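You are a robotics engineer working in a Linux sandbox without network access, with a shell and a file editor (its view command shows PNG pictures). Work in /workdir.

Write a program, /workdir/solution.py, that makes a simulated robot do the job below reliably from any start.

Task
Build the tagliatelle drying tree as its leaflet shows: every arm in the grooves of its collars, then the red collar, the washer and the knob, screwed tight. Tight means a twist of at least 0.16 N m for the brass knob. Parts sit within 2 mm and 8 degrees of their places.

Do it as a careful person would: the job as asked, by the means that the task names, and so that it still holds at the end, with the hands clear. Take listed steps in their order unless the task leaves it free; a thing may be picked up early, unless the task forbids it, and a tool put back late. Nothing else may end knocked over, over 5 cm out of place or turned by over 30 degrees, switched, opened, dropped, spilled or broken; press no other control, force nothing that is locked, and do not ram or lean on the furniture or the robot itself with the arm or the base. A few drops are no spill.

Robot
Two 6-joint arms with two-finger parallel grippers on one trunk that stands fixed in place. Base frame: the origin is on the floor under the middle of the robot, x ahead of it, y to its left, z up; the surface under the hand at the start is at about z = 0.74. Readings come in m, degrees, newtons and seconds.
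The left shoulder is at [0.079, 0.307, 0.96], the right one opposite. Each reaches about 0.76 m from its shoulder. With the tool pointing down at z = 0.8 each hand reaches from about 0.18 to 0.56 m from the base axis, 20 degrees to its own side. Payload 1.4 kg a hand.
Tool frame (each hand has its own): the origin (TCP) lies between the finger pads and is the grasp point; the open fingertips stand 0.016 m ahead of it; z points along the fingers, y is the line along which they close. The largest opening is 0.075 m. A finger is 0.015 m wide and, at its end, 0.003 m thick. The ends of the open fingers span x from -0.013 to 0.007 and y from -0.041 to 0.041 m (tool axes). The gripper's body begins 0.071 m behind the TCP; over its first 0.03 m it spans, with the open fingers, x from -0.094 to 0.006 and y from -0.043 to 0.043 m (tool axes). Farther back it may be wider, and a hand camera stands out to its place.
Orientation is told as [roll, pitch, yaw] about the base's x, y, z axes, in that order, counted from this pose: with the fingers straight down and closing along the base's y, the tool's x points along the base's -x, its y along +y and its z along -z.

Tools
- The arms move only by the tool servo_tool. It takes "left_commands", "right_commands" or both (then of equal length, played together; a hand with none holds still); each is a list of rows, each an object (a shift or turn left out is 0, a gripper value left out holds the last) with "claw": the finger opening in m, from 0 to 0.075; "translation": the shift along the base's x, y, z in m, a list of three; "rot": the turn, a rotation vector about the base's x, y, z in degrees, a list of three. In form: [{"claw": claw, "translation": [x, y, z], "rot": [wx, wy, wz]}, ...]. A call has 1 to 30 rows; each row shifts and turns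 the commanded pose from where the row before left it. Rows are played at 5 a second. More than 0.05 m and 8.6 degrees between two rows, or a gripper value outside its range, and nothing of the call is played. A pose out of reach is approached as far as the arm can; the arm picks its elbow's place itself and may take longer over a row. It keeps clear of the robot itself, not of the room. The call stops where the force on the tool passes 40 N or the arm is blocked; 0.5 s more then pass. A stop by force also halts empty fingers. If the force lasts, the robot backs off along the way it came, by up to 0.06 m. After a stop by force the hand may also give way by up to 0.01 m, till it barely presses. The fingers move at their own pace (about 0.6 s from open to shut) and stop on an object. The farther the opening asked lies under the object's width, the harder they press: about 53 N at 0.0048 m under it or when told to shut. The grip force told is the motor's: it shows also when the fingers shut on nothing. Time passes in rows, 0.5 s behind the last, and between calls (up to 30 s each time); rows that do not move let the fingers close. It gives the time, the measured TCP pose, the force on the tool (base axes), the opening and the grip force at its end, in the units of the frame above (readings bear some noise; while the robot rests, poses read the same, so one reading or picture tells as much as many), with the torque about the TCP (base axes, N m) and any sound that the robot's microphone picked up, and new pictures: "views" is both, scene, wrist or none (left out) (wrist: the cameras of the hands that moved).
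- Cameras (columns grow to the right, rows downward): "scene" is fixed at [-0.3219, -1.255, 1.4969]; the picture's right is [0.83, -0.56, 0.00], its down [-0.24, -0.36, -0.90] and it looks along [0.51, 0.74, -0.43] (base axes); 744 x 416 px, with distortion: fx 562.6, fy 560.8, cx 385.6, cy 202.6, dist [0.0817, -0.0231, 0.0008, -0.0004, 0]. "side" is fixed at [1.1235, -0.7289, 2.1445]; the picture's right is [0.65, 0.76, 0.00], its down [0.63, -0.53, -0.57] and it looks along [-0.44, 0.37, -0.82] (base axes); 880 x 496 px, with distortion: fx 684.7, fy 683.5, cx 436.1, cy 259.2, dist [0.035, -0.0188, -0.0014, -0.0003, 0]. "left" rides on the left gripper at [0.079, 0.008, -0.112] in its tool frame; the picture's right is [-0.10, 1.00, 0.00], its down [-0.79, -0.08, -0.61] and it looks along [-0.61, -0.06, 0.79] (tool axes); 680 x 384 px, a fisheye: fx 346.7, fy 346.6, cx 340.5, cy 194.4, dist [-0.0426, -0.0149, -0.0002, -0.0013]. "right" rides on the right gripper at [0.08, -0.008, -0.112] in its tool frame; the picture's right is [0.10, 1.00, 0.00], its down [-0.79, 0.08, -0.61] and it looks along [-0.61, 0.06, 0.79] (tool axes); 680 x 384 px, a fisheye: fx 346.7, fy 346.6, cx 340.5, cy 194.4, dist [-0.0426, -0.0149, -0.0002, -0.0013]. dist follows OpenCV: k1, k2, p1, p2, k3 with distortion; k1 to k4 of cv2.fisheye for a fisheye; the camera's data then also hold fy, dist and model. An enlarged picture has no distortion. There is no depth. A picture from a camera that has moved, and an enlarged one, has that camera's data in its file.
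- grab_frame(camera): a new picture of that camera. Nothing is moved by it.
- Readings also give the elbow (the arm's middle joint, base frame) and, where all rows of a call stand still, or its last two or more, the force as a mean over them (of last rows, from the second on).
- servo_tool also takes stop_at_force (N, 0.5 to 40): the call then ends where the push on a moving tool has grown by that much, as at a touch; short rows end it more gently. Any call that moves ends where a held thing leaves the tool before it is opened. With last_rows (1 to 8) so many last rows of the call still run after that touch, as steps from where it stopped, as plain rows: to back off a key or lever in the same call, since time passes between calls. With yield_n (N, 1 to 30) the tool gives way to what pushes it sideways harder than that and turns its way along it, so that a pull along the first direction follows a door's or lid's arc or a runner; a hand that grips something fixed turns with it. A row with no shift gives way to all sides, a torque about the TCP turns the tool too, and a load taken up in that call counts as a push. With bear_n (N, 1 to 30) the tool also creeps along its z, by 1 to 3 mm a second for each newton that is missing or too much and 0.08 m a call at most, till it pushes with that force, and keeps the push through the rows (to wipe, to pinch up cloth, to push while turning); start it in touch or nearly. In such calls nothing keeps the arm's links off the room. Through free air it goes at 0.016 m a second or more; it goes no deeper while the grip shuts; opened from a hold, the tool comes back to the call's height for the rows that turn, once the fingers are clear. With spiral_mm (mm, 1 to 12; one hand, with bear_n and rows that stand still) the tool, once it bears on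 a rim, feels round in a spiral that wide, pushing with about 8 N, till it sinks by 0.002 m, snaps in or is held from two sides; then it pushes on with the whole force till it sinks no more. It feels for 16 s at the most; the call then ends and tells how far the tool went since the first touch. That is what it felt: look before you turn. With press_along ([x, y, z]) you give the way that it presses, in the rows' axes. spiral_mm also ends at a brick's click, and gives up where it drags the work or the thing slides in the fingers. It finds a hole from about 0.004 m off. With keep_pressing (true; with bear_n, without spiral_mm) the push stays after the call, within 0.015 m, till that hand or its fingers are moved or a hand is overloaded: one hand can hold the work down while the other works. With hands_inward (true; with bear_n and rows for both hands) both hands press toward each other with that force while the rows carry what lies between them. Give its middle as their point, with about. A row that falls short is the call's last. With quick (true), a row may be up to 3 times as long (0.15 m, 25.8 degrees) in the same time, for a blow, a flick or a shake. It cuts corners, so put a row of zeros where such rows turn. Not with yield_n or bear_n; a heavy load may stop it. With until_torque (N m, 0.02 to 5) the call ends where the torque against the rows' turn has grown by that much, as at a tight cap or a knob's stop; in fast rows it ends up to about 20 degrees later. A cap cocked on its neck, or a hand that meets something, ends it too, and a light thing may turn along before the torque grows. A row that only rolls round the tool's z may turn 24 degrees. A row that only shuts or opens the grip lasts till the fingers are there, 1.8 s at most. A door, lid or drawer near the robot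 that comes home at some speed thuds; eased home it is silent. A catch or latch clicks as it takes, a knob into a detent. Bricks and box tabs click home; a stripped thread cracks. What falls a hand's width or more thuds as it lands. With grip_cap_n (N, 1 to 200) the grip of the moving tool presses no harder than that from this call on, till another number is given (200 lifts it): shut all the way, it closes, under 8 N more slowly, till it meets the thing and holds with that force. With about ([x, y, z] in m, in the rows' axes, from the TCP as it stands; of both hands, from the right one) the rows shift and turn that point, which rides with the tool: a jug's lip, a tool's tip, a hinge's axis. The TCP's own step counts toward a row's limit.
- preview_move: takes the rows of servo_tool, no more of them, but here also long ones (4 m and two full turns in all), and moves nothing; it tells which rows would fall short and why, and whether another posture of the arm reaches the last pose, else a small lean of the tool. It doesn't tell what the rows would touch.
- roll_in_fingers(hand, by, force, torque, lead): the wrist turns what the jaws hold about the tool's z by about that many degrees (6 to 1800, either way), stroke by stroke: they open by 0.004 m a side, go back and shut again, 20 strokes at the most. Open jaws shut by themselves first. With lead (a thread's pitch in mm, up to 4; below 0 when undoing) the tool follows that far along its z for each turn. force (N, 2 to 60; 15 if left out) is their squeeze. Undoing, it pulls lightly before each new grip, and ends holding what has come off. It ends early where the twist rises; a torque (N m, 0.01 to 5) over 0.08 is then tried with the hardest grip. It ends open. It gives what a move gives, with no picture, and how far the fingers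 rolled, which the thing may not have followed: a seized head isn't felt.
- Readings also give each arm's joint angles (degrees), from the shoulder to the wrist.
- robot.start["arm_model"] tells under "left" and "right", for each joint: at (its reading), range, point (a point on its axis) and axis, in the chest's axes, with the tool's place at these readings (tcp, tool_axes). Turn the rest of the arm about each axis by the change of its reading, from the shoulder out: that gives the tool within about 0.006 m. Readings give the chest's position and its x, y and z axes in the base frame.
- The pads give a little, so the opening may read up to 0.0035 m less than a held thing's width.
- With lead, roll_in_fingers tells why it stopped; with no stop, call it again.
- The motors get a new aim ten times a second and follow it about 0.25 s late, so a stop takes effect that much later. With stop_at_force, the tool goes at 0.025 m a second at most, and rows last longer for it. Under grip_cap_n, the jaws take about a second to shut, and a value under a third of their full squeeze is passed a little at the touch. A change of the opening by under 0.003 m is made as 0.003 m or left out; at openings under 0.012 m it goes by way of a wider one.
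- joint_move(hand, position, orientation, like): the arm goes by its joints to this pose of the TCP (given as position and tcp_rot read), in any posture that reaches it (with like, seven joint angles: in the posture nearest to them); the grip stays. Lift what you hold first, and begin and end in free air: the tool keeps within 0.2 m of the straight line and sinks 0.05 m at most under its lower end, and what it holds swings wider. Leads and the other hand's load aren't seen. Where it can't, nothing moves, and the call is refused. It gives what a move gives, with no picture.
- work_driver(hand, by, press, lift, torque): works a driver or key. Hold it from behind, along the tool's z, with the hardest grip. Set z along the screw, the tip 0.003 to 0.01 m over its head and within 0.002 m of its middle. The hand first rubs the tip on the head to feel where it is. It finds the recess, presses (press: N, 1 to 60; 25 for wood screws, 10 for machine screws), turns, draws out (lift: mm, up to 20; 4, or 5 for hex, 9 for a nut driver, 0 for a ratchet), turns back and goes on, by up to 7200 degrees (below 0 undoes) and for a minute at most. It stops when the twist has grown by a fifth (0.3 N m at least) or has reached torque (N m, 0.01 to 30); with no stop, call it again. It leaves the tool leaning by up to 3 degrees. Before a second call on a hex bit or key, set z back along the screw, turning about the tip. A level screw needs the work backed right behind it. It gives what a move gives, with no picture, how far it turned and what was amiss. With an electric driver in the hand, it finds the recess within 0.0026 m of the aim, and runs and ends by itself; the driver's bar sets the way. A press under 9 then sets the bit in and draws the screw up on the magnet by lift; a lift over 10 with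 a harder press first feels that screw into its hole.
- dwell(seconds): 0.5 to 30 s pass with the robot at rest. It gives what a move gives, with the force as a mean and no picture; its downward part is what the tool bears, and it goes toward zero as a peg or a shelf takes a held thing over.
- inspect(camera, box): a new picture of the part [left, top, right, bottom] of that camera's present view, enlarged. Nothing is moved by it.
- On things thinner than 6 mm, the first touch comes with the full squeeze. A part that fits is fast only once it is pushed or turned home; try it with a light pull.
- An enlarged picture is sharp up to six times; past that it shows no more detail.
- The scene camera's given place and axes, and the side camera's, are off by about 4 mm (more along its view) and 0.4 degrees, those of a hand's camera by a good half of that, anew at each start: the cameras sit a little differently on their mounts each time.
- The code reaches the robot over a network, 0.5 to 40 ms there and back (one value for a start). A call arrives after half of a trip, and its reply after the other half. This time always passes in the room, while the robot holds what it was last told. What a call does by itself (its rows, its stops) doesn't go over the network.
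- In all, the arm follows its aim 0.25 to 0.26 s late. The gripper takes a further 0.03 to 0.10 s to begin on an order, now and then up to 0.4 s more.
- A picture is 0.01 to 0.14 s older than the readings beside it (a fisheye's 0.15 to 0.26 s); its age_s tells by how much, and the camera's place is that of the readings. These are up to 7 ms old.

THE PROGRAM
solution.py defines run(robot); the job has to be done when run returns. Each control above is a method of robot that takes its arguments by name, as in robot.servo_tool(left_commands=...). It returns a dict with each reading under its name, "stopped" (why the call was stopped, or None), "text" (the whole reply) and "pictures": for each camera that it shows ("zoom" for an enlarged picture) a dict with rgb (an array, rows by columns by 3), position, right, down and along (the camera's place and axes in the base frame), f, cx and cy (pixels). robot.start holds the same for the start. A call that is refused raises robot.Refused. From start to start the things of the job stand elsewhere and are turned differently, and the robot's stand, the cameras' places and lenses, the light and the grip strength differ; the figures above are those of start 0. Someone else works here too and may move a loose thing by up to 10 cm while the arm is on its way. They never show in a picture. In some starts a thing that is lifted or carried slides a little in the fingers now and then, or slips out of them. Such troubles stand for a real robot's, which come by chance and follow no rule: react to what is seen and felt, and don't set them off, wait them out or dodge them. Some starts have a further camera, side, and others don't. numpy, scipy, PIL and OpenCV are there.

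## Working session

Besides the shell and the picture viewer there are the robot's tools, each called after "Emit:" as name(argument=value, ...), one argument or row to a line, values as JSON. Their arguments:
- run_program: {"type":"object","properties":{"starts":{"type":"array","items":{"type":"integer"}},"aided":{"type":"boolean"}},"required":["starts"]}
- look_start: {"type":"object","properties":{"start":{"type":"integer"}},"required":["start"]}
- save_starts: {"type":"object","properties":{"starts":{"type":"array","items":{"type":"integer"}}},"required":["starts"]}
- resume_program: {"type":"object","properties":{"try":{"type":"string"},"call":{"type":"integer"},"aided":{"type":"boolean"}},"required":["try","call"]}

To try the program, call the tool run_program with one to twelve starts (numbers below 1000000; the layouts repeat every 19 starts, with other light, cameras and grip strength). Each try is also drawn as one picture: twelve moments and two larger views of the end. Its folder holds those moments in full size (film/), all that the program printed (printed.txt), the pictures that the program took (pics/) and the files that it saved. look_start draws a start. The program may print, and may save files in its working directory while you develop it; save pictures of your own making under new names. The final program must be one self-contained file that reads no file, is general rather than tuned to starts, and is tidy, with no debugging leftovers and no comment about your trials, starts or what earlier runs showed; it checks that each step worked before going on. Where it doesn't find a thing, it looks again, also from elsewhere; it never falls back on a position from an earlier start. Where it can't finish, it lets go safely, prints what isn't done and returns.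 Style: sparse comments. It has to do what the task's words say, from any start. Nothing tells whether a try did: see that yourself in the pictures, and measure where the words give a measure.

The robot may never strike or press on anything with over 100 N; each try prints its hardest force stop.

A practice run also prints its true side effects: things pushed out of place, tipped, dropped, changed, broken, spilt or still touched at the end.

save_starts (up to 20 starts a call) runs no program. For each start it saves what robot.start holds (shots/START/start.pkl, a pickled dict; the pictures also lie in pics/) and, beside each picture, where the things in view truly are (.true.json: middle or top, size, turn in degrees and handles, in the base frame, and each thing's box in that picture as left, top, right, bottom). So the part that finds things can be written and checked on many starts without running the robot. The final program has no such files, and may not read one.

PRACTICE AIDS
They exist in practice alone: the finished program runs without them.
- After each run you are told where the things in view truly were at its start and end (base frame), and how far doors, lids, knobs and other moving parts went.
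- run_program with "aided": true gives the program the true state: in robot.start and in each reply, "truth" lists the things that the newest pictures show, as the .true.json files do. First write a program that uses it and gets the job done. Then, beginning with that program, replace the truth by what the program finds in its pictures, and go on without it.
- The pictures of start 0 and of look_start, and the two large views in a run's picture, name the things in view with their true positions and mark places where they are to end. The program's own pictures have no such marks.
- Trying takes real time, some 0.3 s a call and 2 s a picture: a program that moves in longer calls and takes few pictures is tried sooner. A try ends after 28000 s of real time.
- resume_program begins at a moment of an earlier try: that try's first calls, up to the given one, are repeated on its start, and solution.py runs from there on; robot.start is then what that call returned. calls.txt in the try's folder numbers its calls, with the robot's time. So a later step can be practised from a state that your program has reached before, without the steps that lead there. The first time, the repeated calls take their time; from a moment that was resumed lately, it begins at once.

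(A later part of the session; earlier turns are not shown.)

```bash
cd /workdir && sed -n 1,700p solution.py
```

```text
"""Builds the tagliatelle drying tree.

Each arm is calibrated against the tree's foot with its own camera. Parts are
located by fitting their shapes to picture edges, on the table, in the fingers
and on the rod. Lengths are in metres, angles in radians.
"""
from contextlib import suppress
from functools import lru_cache
from itertools import groupby, product

import cv2
import numpy as np
from scipy.spatial.transform import Rotation

MM = 1e-3
DEG = np.pi / 180
UP = np.array([0.0, 0.0, 1.0])
TABLE = 0.74

FOOT_RADIUS = 85 * MM
FIRST_SEAT = 118 * MM
ROD_TIP = 273 * MM
COLLAR_RADIUS = 21 * MM
GROOVE_WIDTH = 25 * MM
GROOVE_DEPTH = 3 * MM
TWIST = 30 * DEG
PITCH = 1.25 * MM
# Aims for one try after another at the rod's tip, along the hand's heading.
ASIDES = np.array([-0.3, -0.3, -1.5, 0.8, -2.6]) * MM
# The leans of the fingers that keep gripper and camera off the table.
LEANS = np.linspace(-35, 52, 13) * DEG
# Finger sections in mm: z, x on the camera's side, x on the far side, inner and outer face.
FINGER = [(-55, 6.3, -72.7, 5.0, 25.4), (-11.2, 5.8, -28.3, 0.6, 7.6), (15, 6.0, -6.4, 0.0, 2.75)]


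class Setback(Exception):
    """A step did not work."""


class Missing(Setback):
    """A whole search has come to nothing."""


# ---------------------------------------------------------------- poses

def turn(vector):
    return Rotation.from_rotvec(vector).as_matrix()


def turn_of(matrix):
    return Rotation.from_matrix(matrix).as_rotvec()


def pose(place=(0, 0, 0), axes=None):
    T = np.eye(4)
    T[:3, 3] = place
    if axes is not None:
        T[:3, :3] = axes
    return T


def upright(place, yaw=0.0):
    return pose(place, turn(UP * yaw))


def inverse(T):
    return pose(-T[:3, 3] @ T[:3, :3], T[:3, :3].T)


def apply(T, points):
    return np.asarray(points) @ T[:3, :3].T + T[:3, 3]


def nudged(T, step):
    """T shifted by step[:3] and turned by step[3:] about its own origin."""
    return pose(T[:3, 3] + step[:3], turn(step[3:]) @ T[:3, :3])


def shifted(T, shift):
    return pose(T[:3, 3] + shift, T[:3, :3])


def gap(A, B):
    """The step that takes B to A."""
    return np.r_[A[:3, 3] - B[:3, 3], turn_of(A[:3, :3] @ B[:3, :3].T)]


def lever(arm):
    """How a pose step at one point shows at a point that lies `arm` from it."""
    L = np.eye(6)
    L[:3, 3:] = np.cross(arm, np.eye(3))
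    return L


def tool_axes(heading, lean):
    """Fingers leaning from straight down toward the heading, closing level."""
    return turn(UP * heading) @ turn([0, -lean, 0]) @ np.diag([-1.0, 1.0, -1.0])


def flat(angle):
    return np.array([np.cos(angle), np.sin(angle), 0.0])


def bearing(vector):
    return np.arctan2(vector[1], vector[0])


def wrap(angle, period=np.pi):
    return (angle + period / 2) % period - period / 2


def yaw_of(T):
    return bearing(T[:3, 0])


def tilt_of(T):
    return np.arccos(np.clip(T[2, 2], -1, 1))


def fallen(T):
    return tilt_of(T) > 25 * DEG


def heading_of(tool):
    return bearing(np.cross(tool[:3, 1], UP))


def backed_off(tool, back=15 * MM, up=35 * MM):
    return shifted(tool, UP * up - flat(heading_of(tool)) * back)


def length(v):
    return np.linalg.norm(v, axis=-1)


def unit(v):
    return v / (length(v)[..., None] + 1e-12)


# ---------------------------------------------------------------- shapes

def circle(radius, start=0.0, end=2 * np.pi, count=48):
    a = np.linspace(start, end, count, endpoint=end - start < 6)
    return radius * np.c_[np.cos(a), np.sin(a)]


class Shape:
    """Convex pieces, and the edges of theirs that can show in a picture."""

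    def __init__(self):
        self.pieces = []
        self.edges = np.zeros((0, 4, 3))
        self.sharp = np.zeros(0, bool)

    def loft(self, rings, marked=None):
        a = np.asarray(rings, float)
        b = np.roll(a, -1, 1)
        side = unit(np.cross(b[:-1] - a[1:], b[1:] - a[:-1]))
        for k, faces in enumerate(side):
            normals = np.vstack([faces, UP, -UP])
            self.pieces.append((normals, (normals @ a[k:k + 2].reshape(-1, 3).T).max(1)))
        faces = np.concatenate([[0 * a[0] - UP], side, [0 * a[0] + UP]])
        self.add_edges(a, b, faces[:-1], faces[1:], np.repeat(np.arange(len(a)) == marked, a.shape[1]))
        self.add_edges(a[:-1], a[1:], np.roll(side, 1, 1), side)
        return self

    def add_edges(self, a, b, n1, n2, sharp=False):
        new = np.stack(np.broadcast_arrays(a, b, n1, n2), -2).reshape(-1, 4, 3)
        crease = (new[:, 2] * new[:, 3]).sum(1) < 0.45
        self.edges = np.vstack([self.edges, new])
        self.sharp = np.r_[self.sharp, crease | sharp]

    def prism(self, outline, low, high):
        return self.loft([np.c_[outline, np.full(len(outline), z)] for z in (low, high)])

    def turned(self, profile, count=48):
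        return self.loft([np.c_[circle(r * MM, count=count), np.full(count, z * MM)] for r, z in profile])

    def hole(self, radius, z, facing=1):
        ring = np.c_[circle(radius, count=24), np.full(24, z)]
        self.add_edges(ring, np.roll(ring, -1, 0), UP * facing, UP * facing, sharp=True)
        return self

    def shoulders(self, low, high, yaw):
        half = np.arccos(GROOVE_WIDTH / 2 / COLLAR_RADIUS)
        for a in (yaw + np.pi / 2, yaw - np.pi / 2):
            self.prism(circle(COLLAR_RADIUS, a - half, a + half, 15), low, high)
        return self

    def hides(self, points, eye, grow):
        hidden = np.zeros(len(points), bool)
        for normals, offsets in self.pieces:
            along = (eye - points) @ normals.T
            t = (offsets + grow - points @ normals.T) / np.where(along == 0, 1e-12, along)
            enter = np.where(along < 0, t, 0).max(1)
            leave = np.where(along >= 0, t, 1).min(1)
            hidden |= np.maximum(enter, 0) < np.minimum(leave, 1)
        return hidden

    def distance(self, points):
        return min((points @ normals.T - offsets).max(1).min() for normals, offsets in self.pieces)

    def cloud(self, spacing=4 * MM):
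        points = np.vstack([np.linspace(a, b, int(length(b - a) / spacing) + 2) for a, b, _, _ in self.edges])
        return points[np.unique(np.rint(points / spacing), axis=0, return_index=True)[1]]

    def join(self, other, T):
        for normals, offsets in other.pieces:
            normals = normals @ T[:3, :3].T
            self.pieces.append((normals, offsets + normals @ T[:3, 3]))
        edges = other.edges @ T[:3, :3].T
        edges[:, :2] += T[:3, 3]
        self.edges, self.sharp = np.vstack([self.edges, edges]), np.r_[self.sharp, other.sharp]
        return self

    def outline(self, eye, count, in_view):
        """Visible edge points: places, directions, and outward normals (zero on creases)."""
        a, b, n1, n2 = self.edges.transpose(1, 0, 2)
        front1, front2 = ((eye - a) * n1).sum(1) > 0, ((eye - a) * n2).sum(1) > 0
        rim = front1 != front2
        seen = length(np.cross(unit(a - eye), unit(b - eye))) * (rim | front1 & self.sharp)
        total = np.cumsum(seen)
        at = (np.arange(8 * count) + 0.5) / (8 * count) * total[-1]
        k = np.searchsorted(total, at)
        points = b[k] + (a[k] - b[k]) * ((total[k] - at) / (seen[k] + 1e-12))[:, None]
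        keep = np.flatnonzero(in_view(points))
        keep = keep[::len(keep) // count + 1]
        keep = keep[~self.hides(points[keep], eye, -0.1 * MM)]
        return points[keep], unit(b - a)[k][keep], ((n1 + n2) * rim[:, None])[k][keep]


def collar_shape(height, grooved):
    top = height - GROOVE_DEPTH * grooved
    shape = Shape().prism(circle(COLLAR_RADIUS), GROOVE_DEPTH, top).shoulders(0, GROOVE_DEPTH, 0)
    shape.hole(5.7 * MM, top).hole(5.7 * MM, GROOVE_DEPTH, -1)
    return shape.shoulders(top, height, TWIST) if grooved else shape


def slab(long, wide, corner, height):
    def outline(inset, z):
        arcs = [circle(corner - inset, k * np.pi / 2, (k + 1) * np.pi / 2, 6) + np.multiply(side, middle)
                for k, side in enumerate([(1, 1), (-1, 1), (-1, -1), (1, -1)])]
        return np.c_[np.vstack(arcs), np.full(24, z)] * MM

    middle = [long / 2 - corner, wide / 2 - corner]
    return Shape().loft([outline(0.45, 0), outline(0, 0.7), outline(0, height - 0.7), outline(0.45, height)], marked=2)


def foot_shape(grooved):
    shape = Shape().turned([(84, 2), (85, 3), (85, 22.4), (84, 25), (81.5, 26)], 72)
    shape.turned([(30, 26), (30, 32), (19.5, 37.5), (14, 70), (16, 97.7), (21, 106), (21, FIRST_SEAT / MM)], 32)
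    shape.turned([(4, FIRST_SEAT / MM), (4, 271), (2.8, 273)], 24)
    return shape.shoulders(FIRST_SEAT, FIRST_SEAT + GROOVE_DEPTH, 0) if grooved else shape


@lru_cache(50)
def gripper_shape(opening):
    shape = Shape()
    for side in (1, -1):
        shape.loft([(np.array([[near, inner, z], [near, outer, z], [far, outer, z], [far, inner, z]]) * MM
                     + [0, opening / 2, 0])[::side] * [1, side, 1] for z, near, far, inner, outer in FINGER])
    shape.pieces.append((np.vstack([np.eye(3), -np.eye(3)]), np.array([9, 66, -54, 94, 66, 200]) * MM))
    return shape


class Kind:
    """A kind of part. Its origin is the middle of its underside; grip is where the TCP holds it.

    Each tint gives ranges of log brightness, red over green and green over blue against the table's.
    """

    def __init__(self, name, shape, size, rise, grip, squeeze, *tints):
        self.name, self.shape, self.squeeze, self.tints = name, shape, squeeze, tints
        self.long, self.width, self.height = np.multiply(size, MM)
        self.rise, self.grip = rise * MM, np.array([-grip[0], 0, grip[1]]) * MM
        self.cloud, self.middle = shape.cloud(), UP * self.height / 2

    def lowest(self, T):
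        return apply(T, self.cloud)[:, 2].min()


WHITE = [(0.1, 2), (0.08, 0.24), (-0.24, -0.05)]
ARM = Kind("arm", slab(260, 24, 5.9, 8).hole(4.6 * MM, 8 * MM), (260, 24, 8), 5, (60, 11.5), 60,
           [(0.05, 1.2), (0.28, 0.44), (0.1, 0.32)])
COLLAR = Kind("collar", collar_shape(22 * MM, True), (42, 42, 22), 19, (3, 21), 25,
              [(-1.2, 0.4), (0.46, 0.72), (0.1, 0.36)])
RED = Kind("red collar", collar_shape(15 * MM, False), (42, 42, 15), 15, (3, 20), 25,
           [(-1.5, 0.5), (0.78, 1.5), (-0.2, 0.12)])
WASHER = Kind("washer", Shape().turned([(12, 0), (12, 1.7)], 72).hole(4.35 * MM, 1.7 * MM),
              (24, 24, 1.7), 1.7, (6.5, 11), 40, [(-0.6, 2), *WHITE[1:]])
KNOB = Kind("knob", Shape().turned([(10, 0), (10, 7)]).turned(
    [(14.3, 7), (16.2, 7.8), (17, 9.7), (17, 20.5), (16.5, 21.8), (15.2, 22.3)]).hole(4.2 * MM, 0, -1),
    (34, 34, 22.3), 22.3, (3, 23), 25, [(-1, 2), (0.12, 0.5), (0.3, 1.3)], [(0.5, 2), (0.1, 0.3), (0.02, 0.3)])
TRAY = Kind("tray", slab(240, 220, 10, 17), (240, 220, 17), 0, (0, 0), 0, WHITE)
KNOB.middle = UP * 14 * MM
TRAY.cloud = np.vstack([TRAY.cloud, slab(233, 213, 7, 17).cloud()])
PEG = Kind("peg", Shape().turned([(7, -9), (7, 0)], 12), (14, 14, 0), 0, (0, 0), 0)
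STEPS = [ARM, COLLAR] * 5 + [ARM, RED, WASHER, KNOB]
FOOT, PLAIN_FOOT = foot_shape(True), foot_shape(False)
ARM_HOLE = Shape().hole(4.6 * MM, 8 * MM)
ROD = Shape().turned([(3.9, -60), (3.9, -2), (2.8, 0)], 24)
HAND_CLOUD = np.vstack([gripper_shape(0).cloud(8 * MM), [0.095, 0, -0.112], [0.08, 0.02, -0.112], [0.08, -0.02, -0.112],
                        apply(pose([-0.042, 0, -0.2]), slab(104, 132, 10, 146).cloud(15 * MM))])
FOOT_CLOUD = FOOT.cloud(7 * MM)


# ---------------------------------------------------------------- seeing

FINEST = 0.1 * MM
CONTRAST = np.array([[1 / 3, 2, 0], [1 / 3, -2, 1.5], [1 / 3, 0, -1.5]])


class View:
    """An enlarged hand-camera picture with the camera's pose."""

    def __init__(self, rgb, focal, centre, camera):
        self.focal, self.centre, self.camera = focal, np.asarray(centre), camera
        self.size = np.array(rgb.shape[1::-1])
        smooth = cv2.GaussianBlur(rgb.astype(np.float32), (0, 0), 0.7) + 12
        self.tones = np.dstack([smooth, cv2.GaussianBlur(smooth, (0, 0), 4)])
        self.blockers = []

    @property
    def eye(self):
        return self.camera[:3, 3]

    def move_to(self, tool, mount):
        self.camera, self.blockers = tool @ mount, [(self.blockers[0][0], tool)]

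    def pixels(self, points):
        p = (points - self.eye) @ self.camera[:3, :3]
        return p[..., :2] / np.maximum(p[..., 2:], 1e-3) * self.focal + self.centre

    def inside(self, pixels, margin=3):
        return ((pixels > margin) & (pixels < self.size - margin)).all(-1)

    def sample(self, image, pixels):
        at = pixels.astype(np.float32)
        return cv2.remap(image, at[..., 0], at[..., 1], cv2.INTER_LINEAR, borderMode=cv2.BORDER_REPLICATE)

    def colours(self):
        """Log brightness about the picture's median, log red over green, log green over blue."""
        r, g, b = np.log(self.tones[..., :3] - 8).transpose(2, 0, 1)
        return g - np.median(g), r - g, g - b

    def clear(self, points, others=(), grow=0.7 * MM):
        free = self.inside(self.pixels(points))
        for shape, T in [*self.blockers, *others]:
            back = inverse(T)
            free[free] = ~shape.hides(apply(back, points[free]), apply(back, self.eye), grow)
        return free

    def contour(self, shape, T, others=(), count=400):
        """Edge pixels of a shape at T, steps across the edges, and their motion in such steps per pose step."""
        in_view = lambda points: self.inside(self.pixels(apply(T, points)))
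        points, tangents, outward = shape.outline(apply(inverse(T), self.eye), count, in_view)
        points = apply(T, points)
        keep = self.clear(points, others)
        points, tangents, outward = points[keep], tangents[keep] @ T[:3, :3].T, outward[keep] @ T[:3, :3].T
        at = self.pixels(points)
        normal = unit(self.pixels(points + 1e-5 * tangents) - at)[:, ::-1] * [-1, 1]
        slope = np.stack([((self.pixels(points + 1e-6 * e) - at) * normal).sum(1) for e in np.eye(3)], 1) / 1e-6
        step = np.where((slope * outward).sum(1) < 0, -1, 1) * np.maximum(length(slope) * FINEST, 1)
        slope = slope / step[:, None]
        return at, normal * step[:, None], np.c_[slope, np.cross(points - T[:3, 3], slope)]

    def edge_strength(self, at, normal, reach):
        steps = np.arange(-reach - 1, reach + 2)[None, :, None] * normal[:, None]
        side = normal[:, None, ::-1] * [-1, 1]
        strip = np.mean([self.sample(self.tones, at[:, None] + steps + k * side) for k in (-3, -1.5, 0, 1.5, 3)], 0)
        change = (strip[:, 2:, :3] - strip[:, :-2, :3]) / strip[:, 1:-1, 3:]
        return length(change @ CONTRAST) * self.inside(at[:, None] + steps[:, 1:-1], 1)


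class Fit:
    """A pose with its information matrix; support is the share of the contour found in the picture."""

    def __init__(self, T, info=None, support=0.0, span=0.0):
        self.T, self.info, self.support = T, info, support
        self.evidence = (support - 0.45) * span


def best_fit(*fits):
    return max(fits, key=lambda f: f.support)


def spread(shift, tilt, yaw, height=None):
< truncated lines 388-399 >
...-2], strength[:, 1:-1], strength[:, 2:]
    peak = np.where((mid > left) & (mid >= right), mid, 0)
    fine = np.clip(0.5 * (right - left) / np.maximum(2 * mid - left - right, 1e-6), -0.5, 0.5)
    k = np.argsort(-peak, 1)[:, :keep]
    peak = np.take_along_axis(peak, k, 1)
    weight = peak ** 2 / (peak ** 2 + 0.07 ** 2) * np.sqrt(peak / (peak[:, :1] + 1e-6))
    return k + np.take_along_axis(fine, k, 1) - (mid.shape[1] - 1) / 2, weight


def search(view, shape, T, cov, others):
    """The pose within the spread cov whose contour lies best on edges."""
    at, normal, J = view.contour(shape, T, others, 250)
    if len(at) < 15:
        return T
    root = np.linalg.cholesky(cov)
    J = J @ root
    wide = np.percentile(length(J), 80)
    reach = int(np.clip(3 * wide, 6, 110))
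    strength = view.edge_strength(at, normal, reach)
    strength = (strength ** 2 / (strength ** 2 + 0.15 ** 2)).astype(np.float32)
    rng = np.random.default_rng(0)
    tries = rng.normal(size=(4000, 6)) * 1.2
    stiff = J.T @ J / len(J)
    for blur in np.geomspace(np.clip(wide / 6, 1.5, 8), 1.2, 5):
        field = cv2.dilate(strength, np.ones((1, 2 * int(blur) + 1), np.uint8))
        field = cv2.GaussianBlur(field, (int(blur) * 4 + 1, 1), blur * 0.7)
        k = np.clip(np.rint(tries @ J.T).astype(int) + reach, 0, 2 * reach)
        score = field[np.arange(len(J)), k].mean(1) - 0.004 * (tries ** 2).sum(1)
        best = tries[np.argsort(-score)[:40]]
        jitter = np.linalg.cholesky(np.linalg.inv(stiff / (0.6 * blur) ** 2 + 6 * np.eye(6)))
        tries = np.vstack([best, np.repeat(best, 30, 0) + rng.normal(size=(1200, 6)) @ jitter.T])
    return nudged(T, root @ best[0])


def fit(view, shape, guess, cov, others=(), start=None):
    """Locates a shape near a guessed pose."""
    T = search(view, shape, guess, cov, others) if start is None else start
    prior = np.linalg.inv(cov)
    for reach, widths in ((10, (4, 3, 2)), (6, (2, 1.5, 1.2)), (5, (1.2, 1, 1))):
        at, normal, J = view.contour(shape, T, others)
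        if len(at) < 20:
            return Fit(guess, np.zeros((6, 6)))
        offsets, weights = edge_peaks(view.edge_strength(at, normal, reach))
        step, away = np.zeros(6), gap(T, guess)
        for width in np.repeat(widths, 2):
            miss = offsets - (J @ step)[:, None]
            like = weights * np.exp(-0.5 * (miss / width) ** 2)
            share = like / (like.sum(1, keepdims=True) + 0.25) * 0.3 / width ** 2
            info = (J * share.sum(1)[:, None]).T @ J
            step += np.linalg.solve(info + prior, J.T @ (share * miss).sum(1) - prior @ (away + step))
        T = nudged(T, step)
    span = len(at) * np.median(length(np.diff(at, axis=0)))
    return Fit(T, info, (weights * np.exp(-0.5 * (miss / 1.5) ** 2)).max(1).mean(), span)


def fit_widely(view, shape, guess, cov, others=(), good=0.7, tries=10):
    """Like fit, from several beginnings until one is good."""
    best = fit(view, shape, guess, cov, others)
    draws = np.random.default_rng(1).multivariate_normal(np.zeros(6), cov, tries)
    for step in draws:
        if best.support > good:
            break
        T = fit(view, shape, nudged(guess, step), cov / 2, others).T
        other = fit(view, shape, guess, cov, others, search(view, shape, T, cov / 9, others))
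        best = best_fit(best, other)
    return best


def fit_any_yaw(view, shape, guess, cov, others=(), step=2.5 * DEG):
    """Like fit, for a part whose turn about its axis is unknown."""
    T = fit(view, shape, guess, cov, others).T
    turns = [T @ upright([0, 0, 0], a) for a in np.arange(0, np.pi, step)]
    scores = []
    for S in turns:
        at, normal, _ = view.contour(shape, S, others, 500)
        strength = view.edge_strength(at, normal, 3).max(1) if len(at) else np.zeros(1)
        scores.append((strength ** 2 / (strength ** 2 + 0.1 ** 2)).mean())
    scores = np.array(scores)
    peaks = np.flatnonzero((scores >= np.roll(scores, 1)) & (scores >= np.roll(scores, -1)))
    fits = [fit(view, shape, pose(guess[:3, 3], guess[:3, :3] @ T[:3, :3].T @ turns[k][:3, :3]), cov, others, turns[k])
            for k in peaks[np.argsort(-scores[peaks])[:3]]]
    return best_fit(*fits)


def notch_turn(view, T, others):
    """The turn about its axis that puts a collar's notches where its lower rim differs from its side in colour."""
    angles = np.arange(0, 360, 1.5) * DEG
    outward = np.c_[np.cos(angles), np.sin(angles), 0 * angles]
    rim, side = (apply(T, outward * COLLAR_RADIUS + UP * z * MM) for z in (1.5, 5))
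    facing = (outward @ T[:3, :3].T * unit(view.eye - rim))[:, :2].sum(1)
    weight = np.clip(facing - 0.15, 0, 0.4) * view.clear(rim, others, 0) * view.clear(side, others, 0)
    tones = np.log(view.sample(view.tones, view.pixels(np.array([rim, side])))[..., :3])
    contrast = length((tones[0] - tones[1]) @ CONTRAST)
    notched = np.abs(np.sin(angles - angles[:120, None])) < GROOVE_WIDTH / 2 / COLLAR_RADIUS
    return angles[np.argmax(notched @ (weight * (contrast ** 2 / (contrast ** 2 + 0.3 ** 2) - 0.5)))]


def fit_part(view, kind, guess, cov, others=()):
    """Locates a part near a guessed pose, however it is turned about its axis."""
    seen = fit_widely(view, kind.shape, guess, cov, others, good=0.65, tries=4)
    if kind is RED and not fallen(seen.T):
        seen.T = seen.T @ upright([0, 0, 0], notch_turn(view, seen.T, others))
        seen = fit(view, kind.shape, seen.T, spread(0.5, 0.5, 0.3), others, seen.T)
    elif kind in (ARM, COLLAR, RED):
        start = guess if kind is ARM else seen.T
        turned = fit_any_yaw(view, kind.shape, start, cov, others, (0.7 if kind is ARM else 2.5) * DEG)
        seen = turned if turned.support > seen.support + 0.015 else seen
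    return seen


# ---------------------------------------------------------------- arms

JOINTS = [0, 1, 3, 4, 5, 6]
STILL = {"translation": [0, 0, 0]}
DEAD_BAND = np.array([0.3, 0.9, 0.75, 0.75, 0.6, 0.5]) * DEG
BACKLASH = np.array([0.11, 0.04, 0.02, 0.02, 0.11, 0.08]) * DEG
# The elbow stays short of straight and of folded.
LOWEST, HIGHEST = np.radians([[-140, -26, 24, -180, 0, -180], [140, 180, 166, 180, 180, 180]])
SPARE_LOW, SPARE_HIGH = np.radians([[2, 4, 10, 2, 2, 2], [2, 2, 4, 2, 2, 2]])
# What the readings miss: base shift, base tilt, joint offsets, sag per N m, gripper shift and turn.
ERROR_MEAN = np.r_[np.zeros(5), np.zeros(6), np.array([0, 0.03, 0, 0.35, 0.6, 0]) * DEG, np.zeros(6)]
ERROR_SPREAD = np.r_[[15 * MM] * 3, [1 * DEG] * 2, np.array([0.5, 0.7, 0.5, 3, 3, 3]) * DEG,
                     np.array([0.01, 0.03, 0.06, 0.12, 0.25, 0.01]) * DEG, [0.8 * MM] * 3, [0.2 * DEG] * 3]


class Chain:
    """An arm's kinematics, as read by the motors and as calibrated."""

    def __init__(self, model, chest):
        self.home = np.radians(model["at"])[JOINTS]
        low, high = np.radians(model["range"])[JOINTS].T
        self.low, self.high = np.maximum(low + 2 * DEG, LOWEST), np.minimum(high - 2 * DEG, HIGHEST)
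        self.points = np.array(model["point"])[JOINTS] + chest
        self.axes = unit(np.array(model["axis"])[JOINTS])
        self.tool = pose(np.add(model["tcp"], chest), turn(turn_of(np.transpose(model["tool_axes"]))))
        self.error = ERROR_MEAN.copy()

    def links(self, q):
        R, t, axes, points = np.eye(3), np.zeros(3), [], []
        for axis, point, step in zip(self.axes, self.points, turn(self.axes * (q - self.home)[:, None])):
            axes.append(R @ axis)
            points.append(R @ point + t)
            R = R @ step
            t = points[-1] - R @ point
        return pose(t, R) @ self.tool, np.array(axes), np.array(points)

    def nominal(self, q):
        return self.links(q)[0]

    def jacobian(self, q):
        T, axes, points = self.links(q)
        return np.vstack([np.cross(axes, T[:3, 3] - points).T, axes.T])

    def weight_torques(self, q):
        T, axes, p = self.links(q)
        masses = np.array([0, 1.2, 1.0, 0.45, 0.4, 0.6])
        centres = np.vstack([(p[:4] + p[1:5]) / 2, p[5], apply(T, [-0.044, 0, -0.08])])
        moment = np.cumsum((masses[:, None] * centres)[::-1], 0)[::-1] - np.cumsum(masses[::-1])[::-1, None] * p
        return (axes * np.cross(moment, -9.81 * UP)).sum(1)

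    def true(self, q, error=None):
        e = self.error if error is None else error
        T = shifted(self.nominal(q + e[5:11] + e[11:17] * self.weight_torques(q)), -self.points[0])
        return pose(self.points[0] + e[:3], turn([e[3], e[4], 0])) @ T @ pose(e[17:20], turn(e[20:23]))

    def headroom(self, T):
        """The camera's distance from the plate that carries the arm, and from the arm's foot."""
        x, _, z = apply(T, [0.08, 0, -0.112]) - self.points[0]
        return x - 0.125 + max(z, 0)

    def solve(self, T, q=None):
        """Joint angles that truly give T, or None."""
        if self.headroom(T) < 10 * MM:
            return None
        if q is None:
            q = np.array([bearing(T[:3, 3] - self.points[0]) * self.axes[0, 2], 0.6, 1.6, 0.3, 1.57, 0])
        scale = np.array([1, 1, 1, 0.2, 0.2, 0.2])
        for _ in range(25):
            miss = gap(T, self.true(q)) * scale
            if length(miss) < 0.02 * MM:
                return q
            J = self.jacobian(q) * scale[:, None]
            step = np.linalg.solve(J.T @ J + 2e-5 * np.eye(6), J.T @ miss)
            q = np.clip(q + step * min(1, 0.4 / np.abs(step).max()), self.low, self.high)
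        return None


class Hand:
    """One arm with its gripper and camera. Its commands make up for the joints' friction."""

    def __init__(self, robot, side):
        self.robot, self.side = robot, side
        self.chain = Chain(robot.start["arm_model"][side], np.array(robot.start["chest position"]))
        self.shoulder = self.chain.points[0]
        self.read(robot.start)
        self.lens = robot.start["pictures"][side]
        axes = np.transpose([self.lens[name] for name in ("right", "down", "along")])
        self.mount = inverse(self.reading) @ pose(self.lens["position"], turn(turn_of(axes)))
        self.aim = self.reading
        self.way = np.zeros(6)
        self.bias, self.band = np.zeros(6), DEAD_BAND.copy()
        self.adrift = False
        self.load = self.other = None

    def read(self, reply):
        value = lambda name: np.array(reply[f"{self.side}_{name}"], float)
        axes = Rotation.from_euler("xyz", value("tcp_rot"), degrees=True).as_matrix() @ tool_axes(0, 0)
        self.reading = pose(value("position"), axes)
        self.opening, self.torque = float(value("opening")), value("moment")[2]
        q = np.radians(value("joint angles"))[JOINTS]
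        weight = np.array([8, 8, 8, 0.8, 0.8, 0.8])
        J = self.chain.jacobian(q) * weight[:, None]
        self.q = q + np.linalg.solve(J.T @ J + np.eye(6), J.T @ (weight * gap(self.reading, self.chain.nominal(q))))

    @property
    def joints(self):
        return self.q - BACKLASH * self.way

    @property
    def tool(self):
        return self.chain.true(self.joints)

    def holds(self, kind):
        return -3.8 * MM < self.opening - kind.width < 1.3 * MM

    def radial(self, place):
        return bearing(place - self.shoulder)

    def reaches(self, T):
        chain = self.chain
        q = None if chain.headroom(T) < 18 * MM else chain.solve(T)
        return q is not None and all(q > chain.low + SPARE_LOW) and all(q < chain.high - SPARE_HIGH)

    def play(self, rows, **options):
        for k in range(0, len(rows), 30):
            reply = self.robot.servo_tool(**{self.side + "_commands": rows[k:k + 30]}, **options)
            self.read(reply)
            self.other.read(reply)
            if reply["stopped"] or "out of reach" in reply["text"]:
                for hand in (self, self.other):
                    hand.aim, hand.bias, hand.adrift = hand.reading, np.zeros(6), True
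                raise Setback(f"the {self.side} hand fell short: {reply['stopped'] or 'out of reach'}")
        return reply

    def rows_to(self, aim):
        step, self.aim = gap(aim, self.aim), aim
        count = int(max(length(step[:3]) / 0.048, length(step[3:]) / (8.3 * DEG))) + 1
        return [{"translation": (step[:3] / count).tolist(), "rot": np.degrees(step[3:] / count).tolist()}
                for _ in range(count)]

    def follow(self, path, rest=0, claw=None, free=True, **options):
        """Plays joint targets, one a row. A joint with next to no way to go is left inside its dead band."""
        path = np.array(path)
        anchor, rows = self.joints, []
        driven = np.abs(path - anchor).max(0) > 0.1 * DEG
        for q in path:
            away = driven & (np.abs(q - anchor) > 0.1 * DEG)
            self.way, anchor = np.where(away, np.sign(q - anchor), self.way), np.where(away, q, anchor)
            goal = np.where(driven, q + BACKLASH * self.way, self.q)
            rows += self.rows_to(self.chain.nominal(goal + self.bias + self.band * self.way * driven))
        if claw is not None:
            rows[0]["claw"] = float(claw)
        reply = self.play(rows + [STILL] * rest, **options)
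        if free and rest:
            short = np.clip(goal - self.q, -DEAD_BAND, DEAD_BAND) * driven
            self.bias += 0.15 * short
            self.band = np.clip(self.band + 0.15 * short * self.way, 0.5 * DEAD_BAND, 2 * DEAD_BAND)
        return reply

    def path(self, poses):
        path, q = [], self.joints
        for T in poses:
            q = self.chain.solve(T, q)
            if q is None:
                raise Setback(f"the {self.side} hand cannot reach {T[:3, 3].round(3)}")
            path.append(q)
        return path

    def eased(self, path):
        return [*path[:-1], 0.75 * path[-1] + 0.25 * [self.joints, *path][-2], path[-1]]

    def move(self, *targets, speed=0.18, **options):
        """Goes in straight lines through the targets."""
        poses, T = [], self.tool
        for target in targets:
            step = gap(target, T)
            count = int(max(length(step[:3]), 0.3 * length(step[3:])) / (0.2 * speed)) + 1
            poses += [nudged(T, step * k / count) for k in range(1, count + 1)]
            T = target
        path = self.path(poses)
        return self.follow(self.eased(path) if length(step[:3]) / count > 0.008 else path, **options)

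    def clearance(self, T, obstacles, opening, q=None, load=None):
        """The distance of gripper, camera, forearm and load from obstacle points and the table."""
        local = apply(inverse(T), obstacles)
        near = local[length(local) < 0.25]
        stalk = apply(T, np.linspace(self.mount[:3, 3], [0, 0, -0.125], 5))
        balls = [(stalk[0], 16 * MM)] + [(p, 9 * MM) for p in stalk[1:]]
        if q is not None:
            joints = self.chain.links(q)[2]
            balls += [(p, 45 * MM) for p in [*joints[4:], *np.linspace(joints[3], joints[2], 6)[:4]]]
        room = [min(length(obstacles - p).min(), p[2] - TABLE) - radius for p, radius in balls]
```

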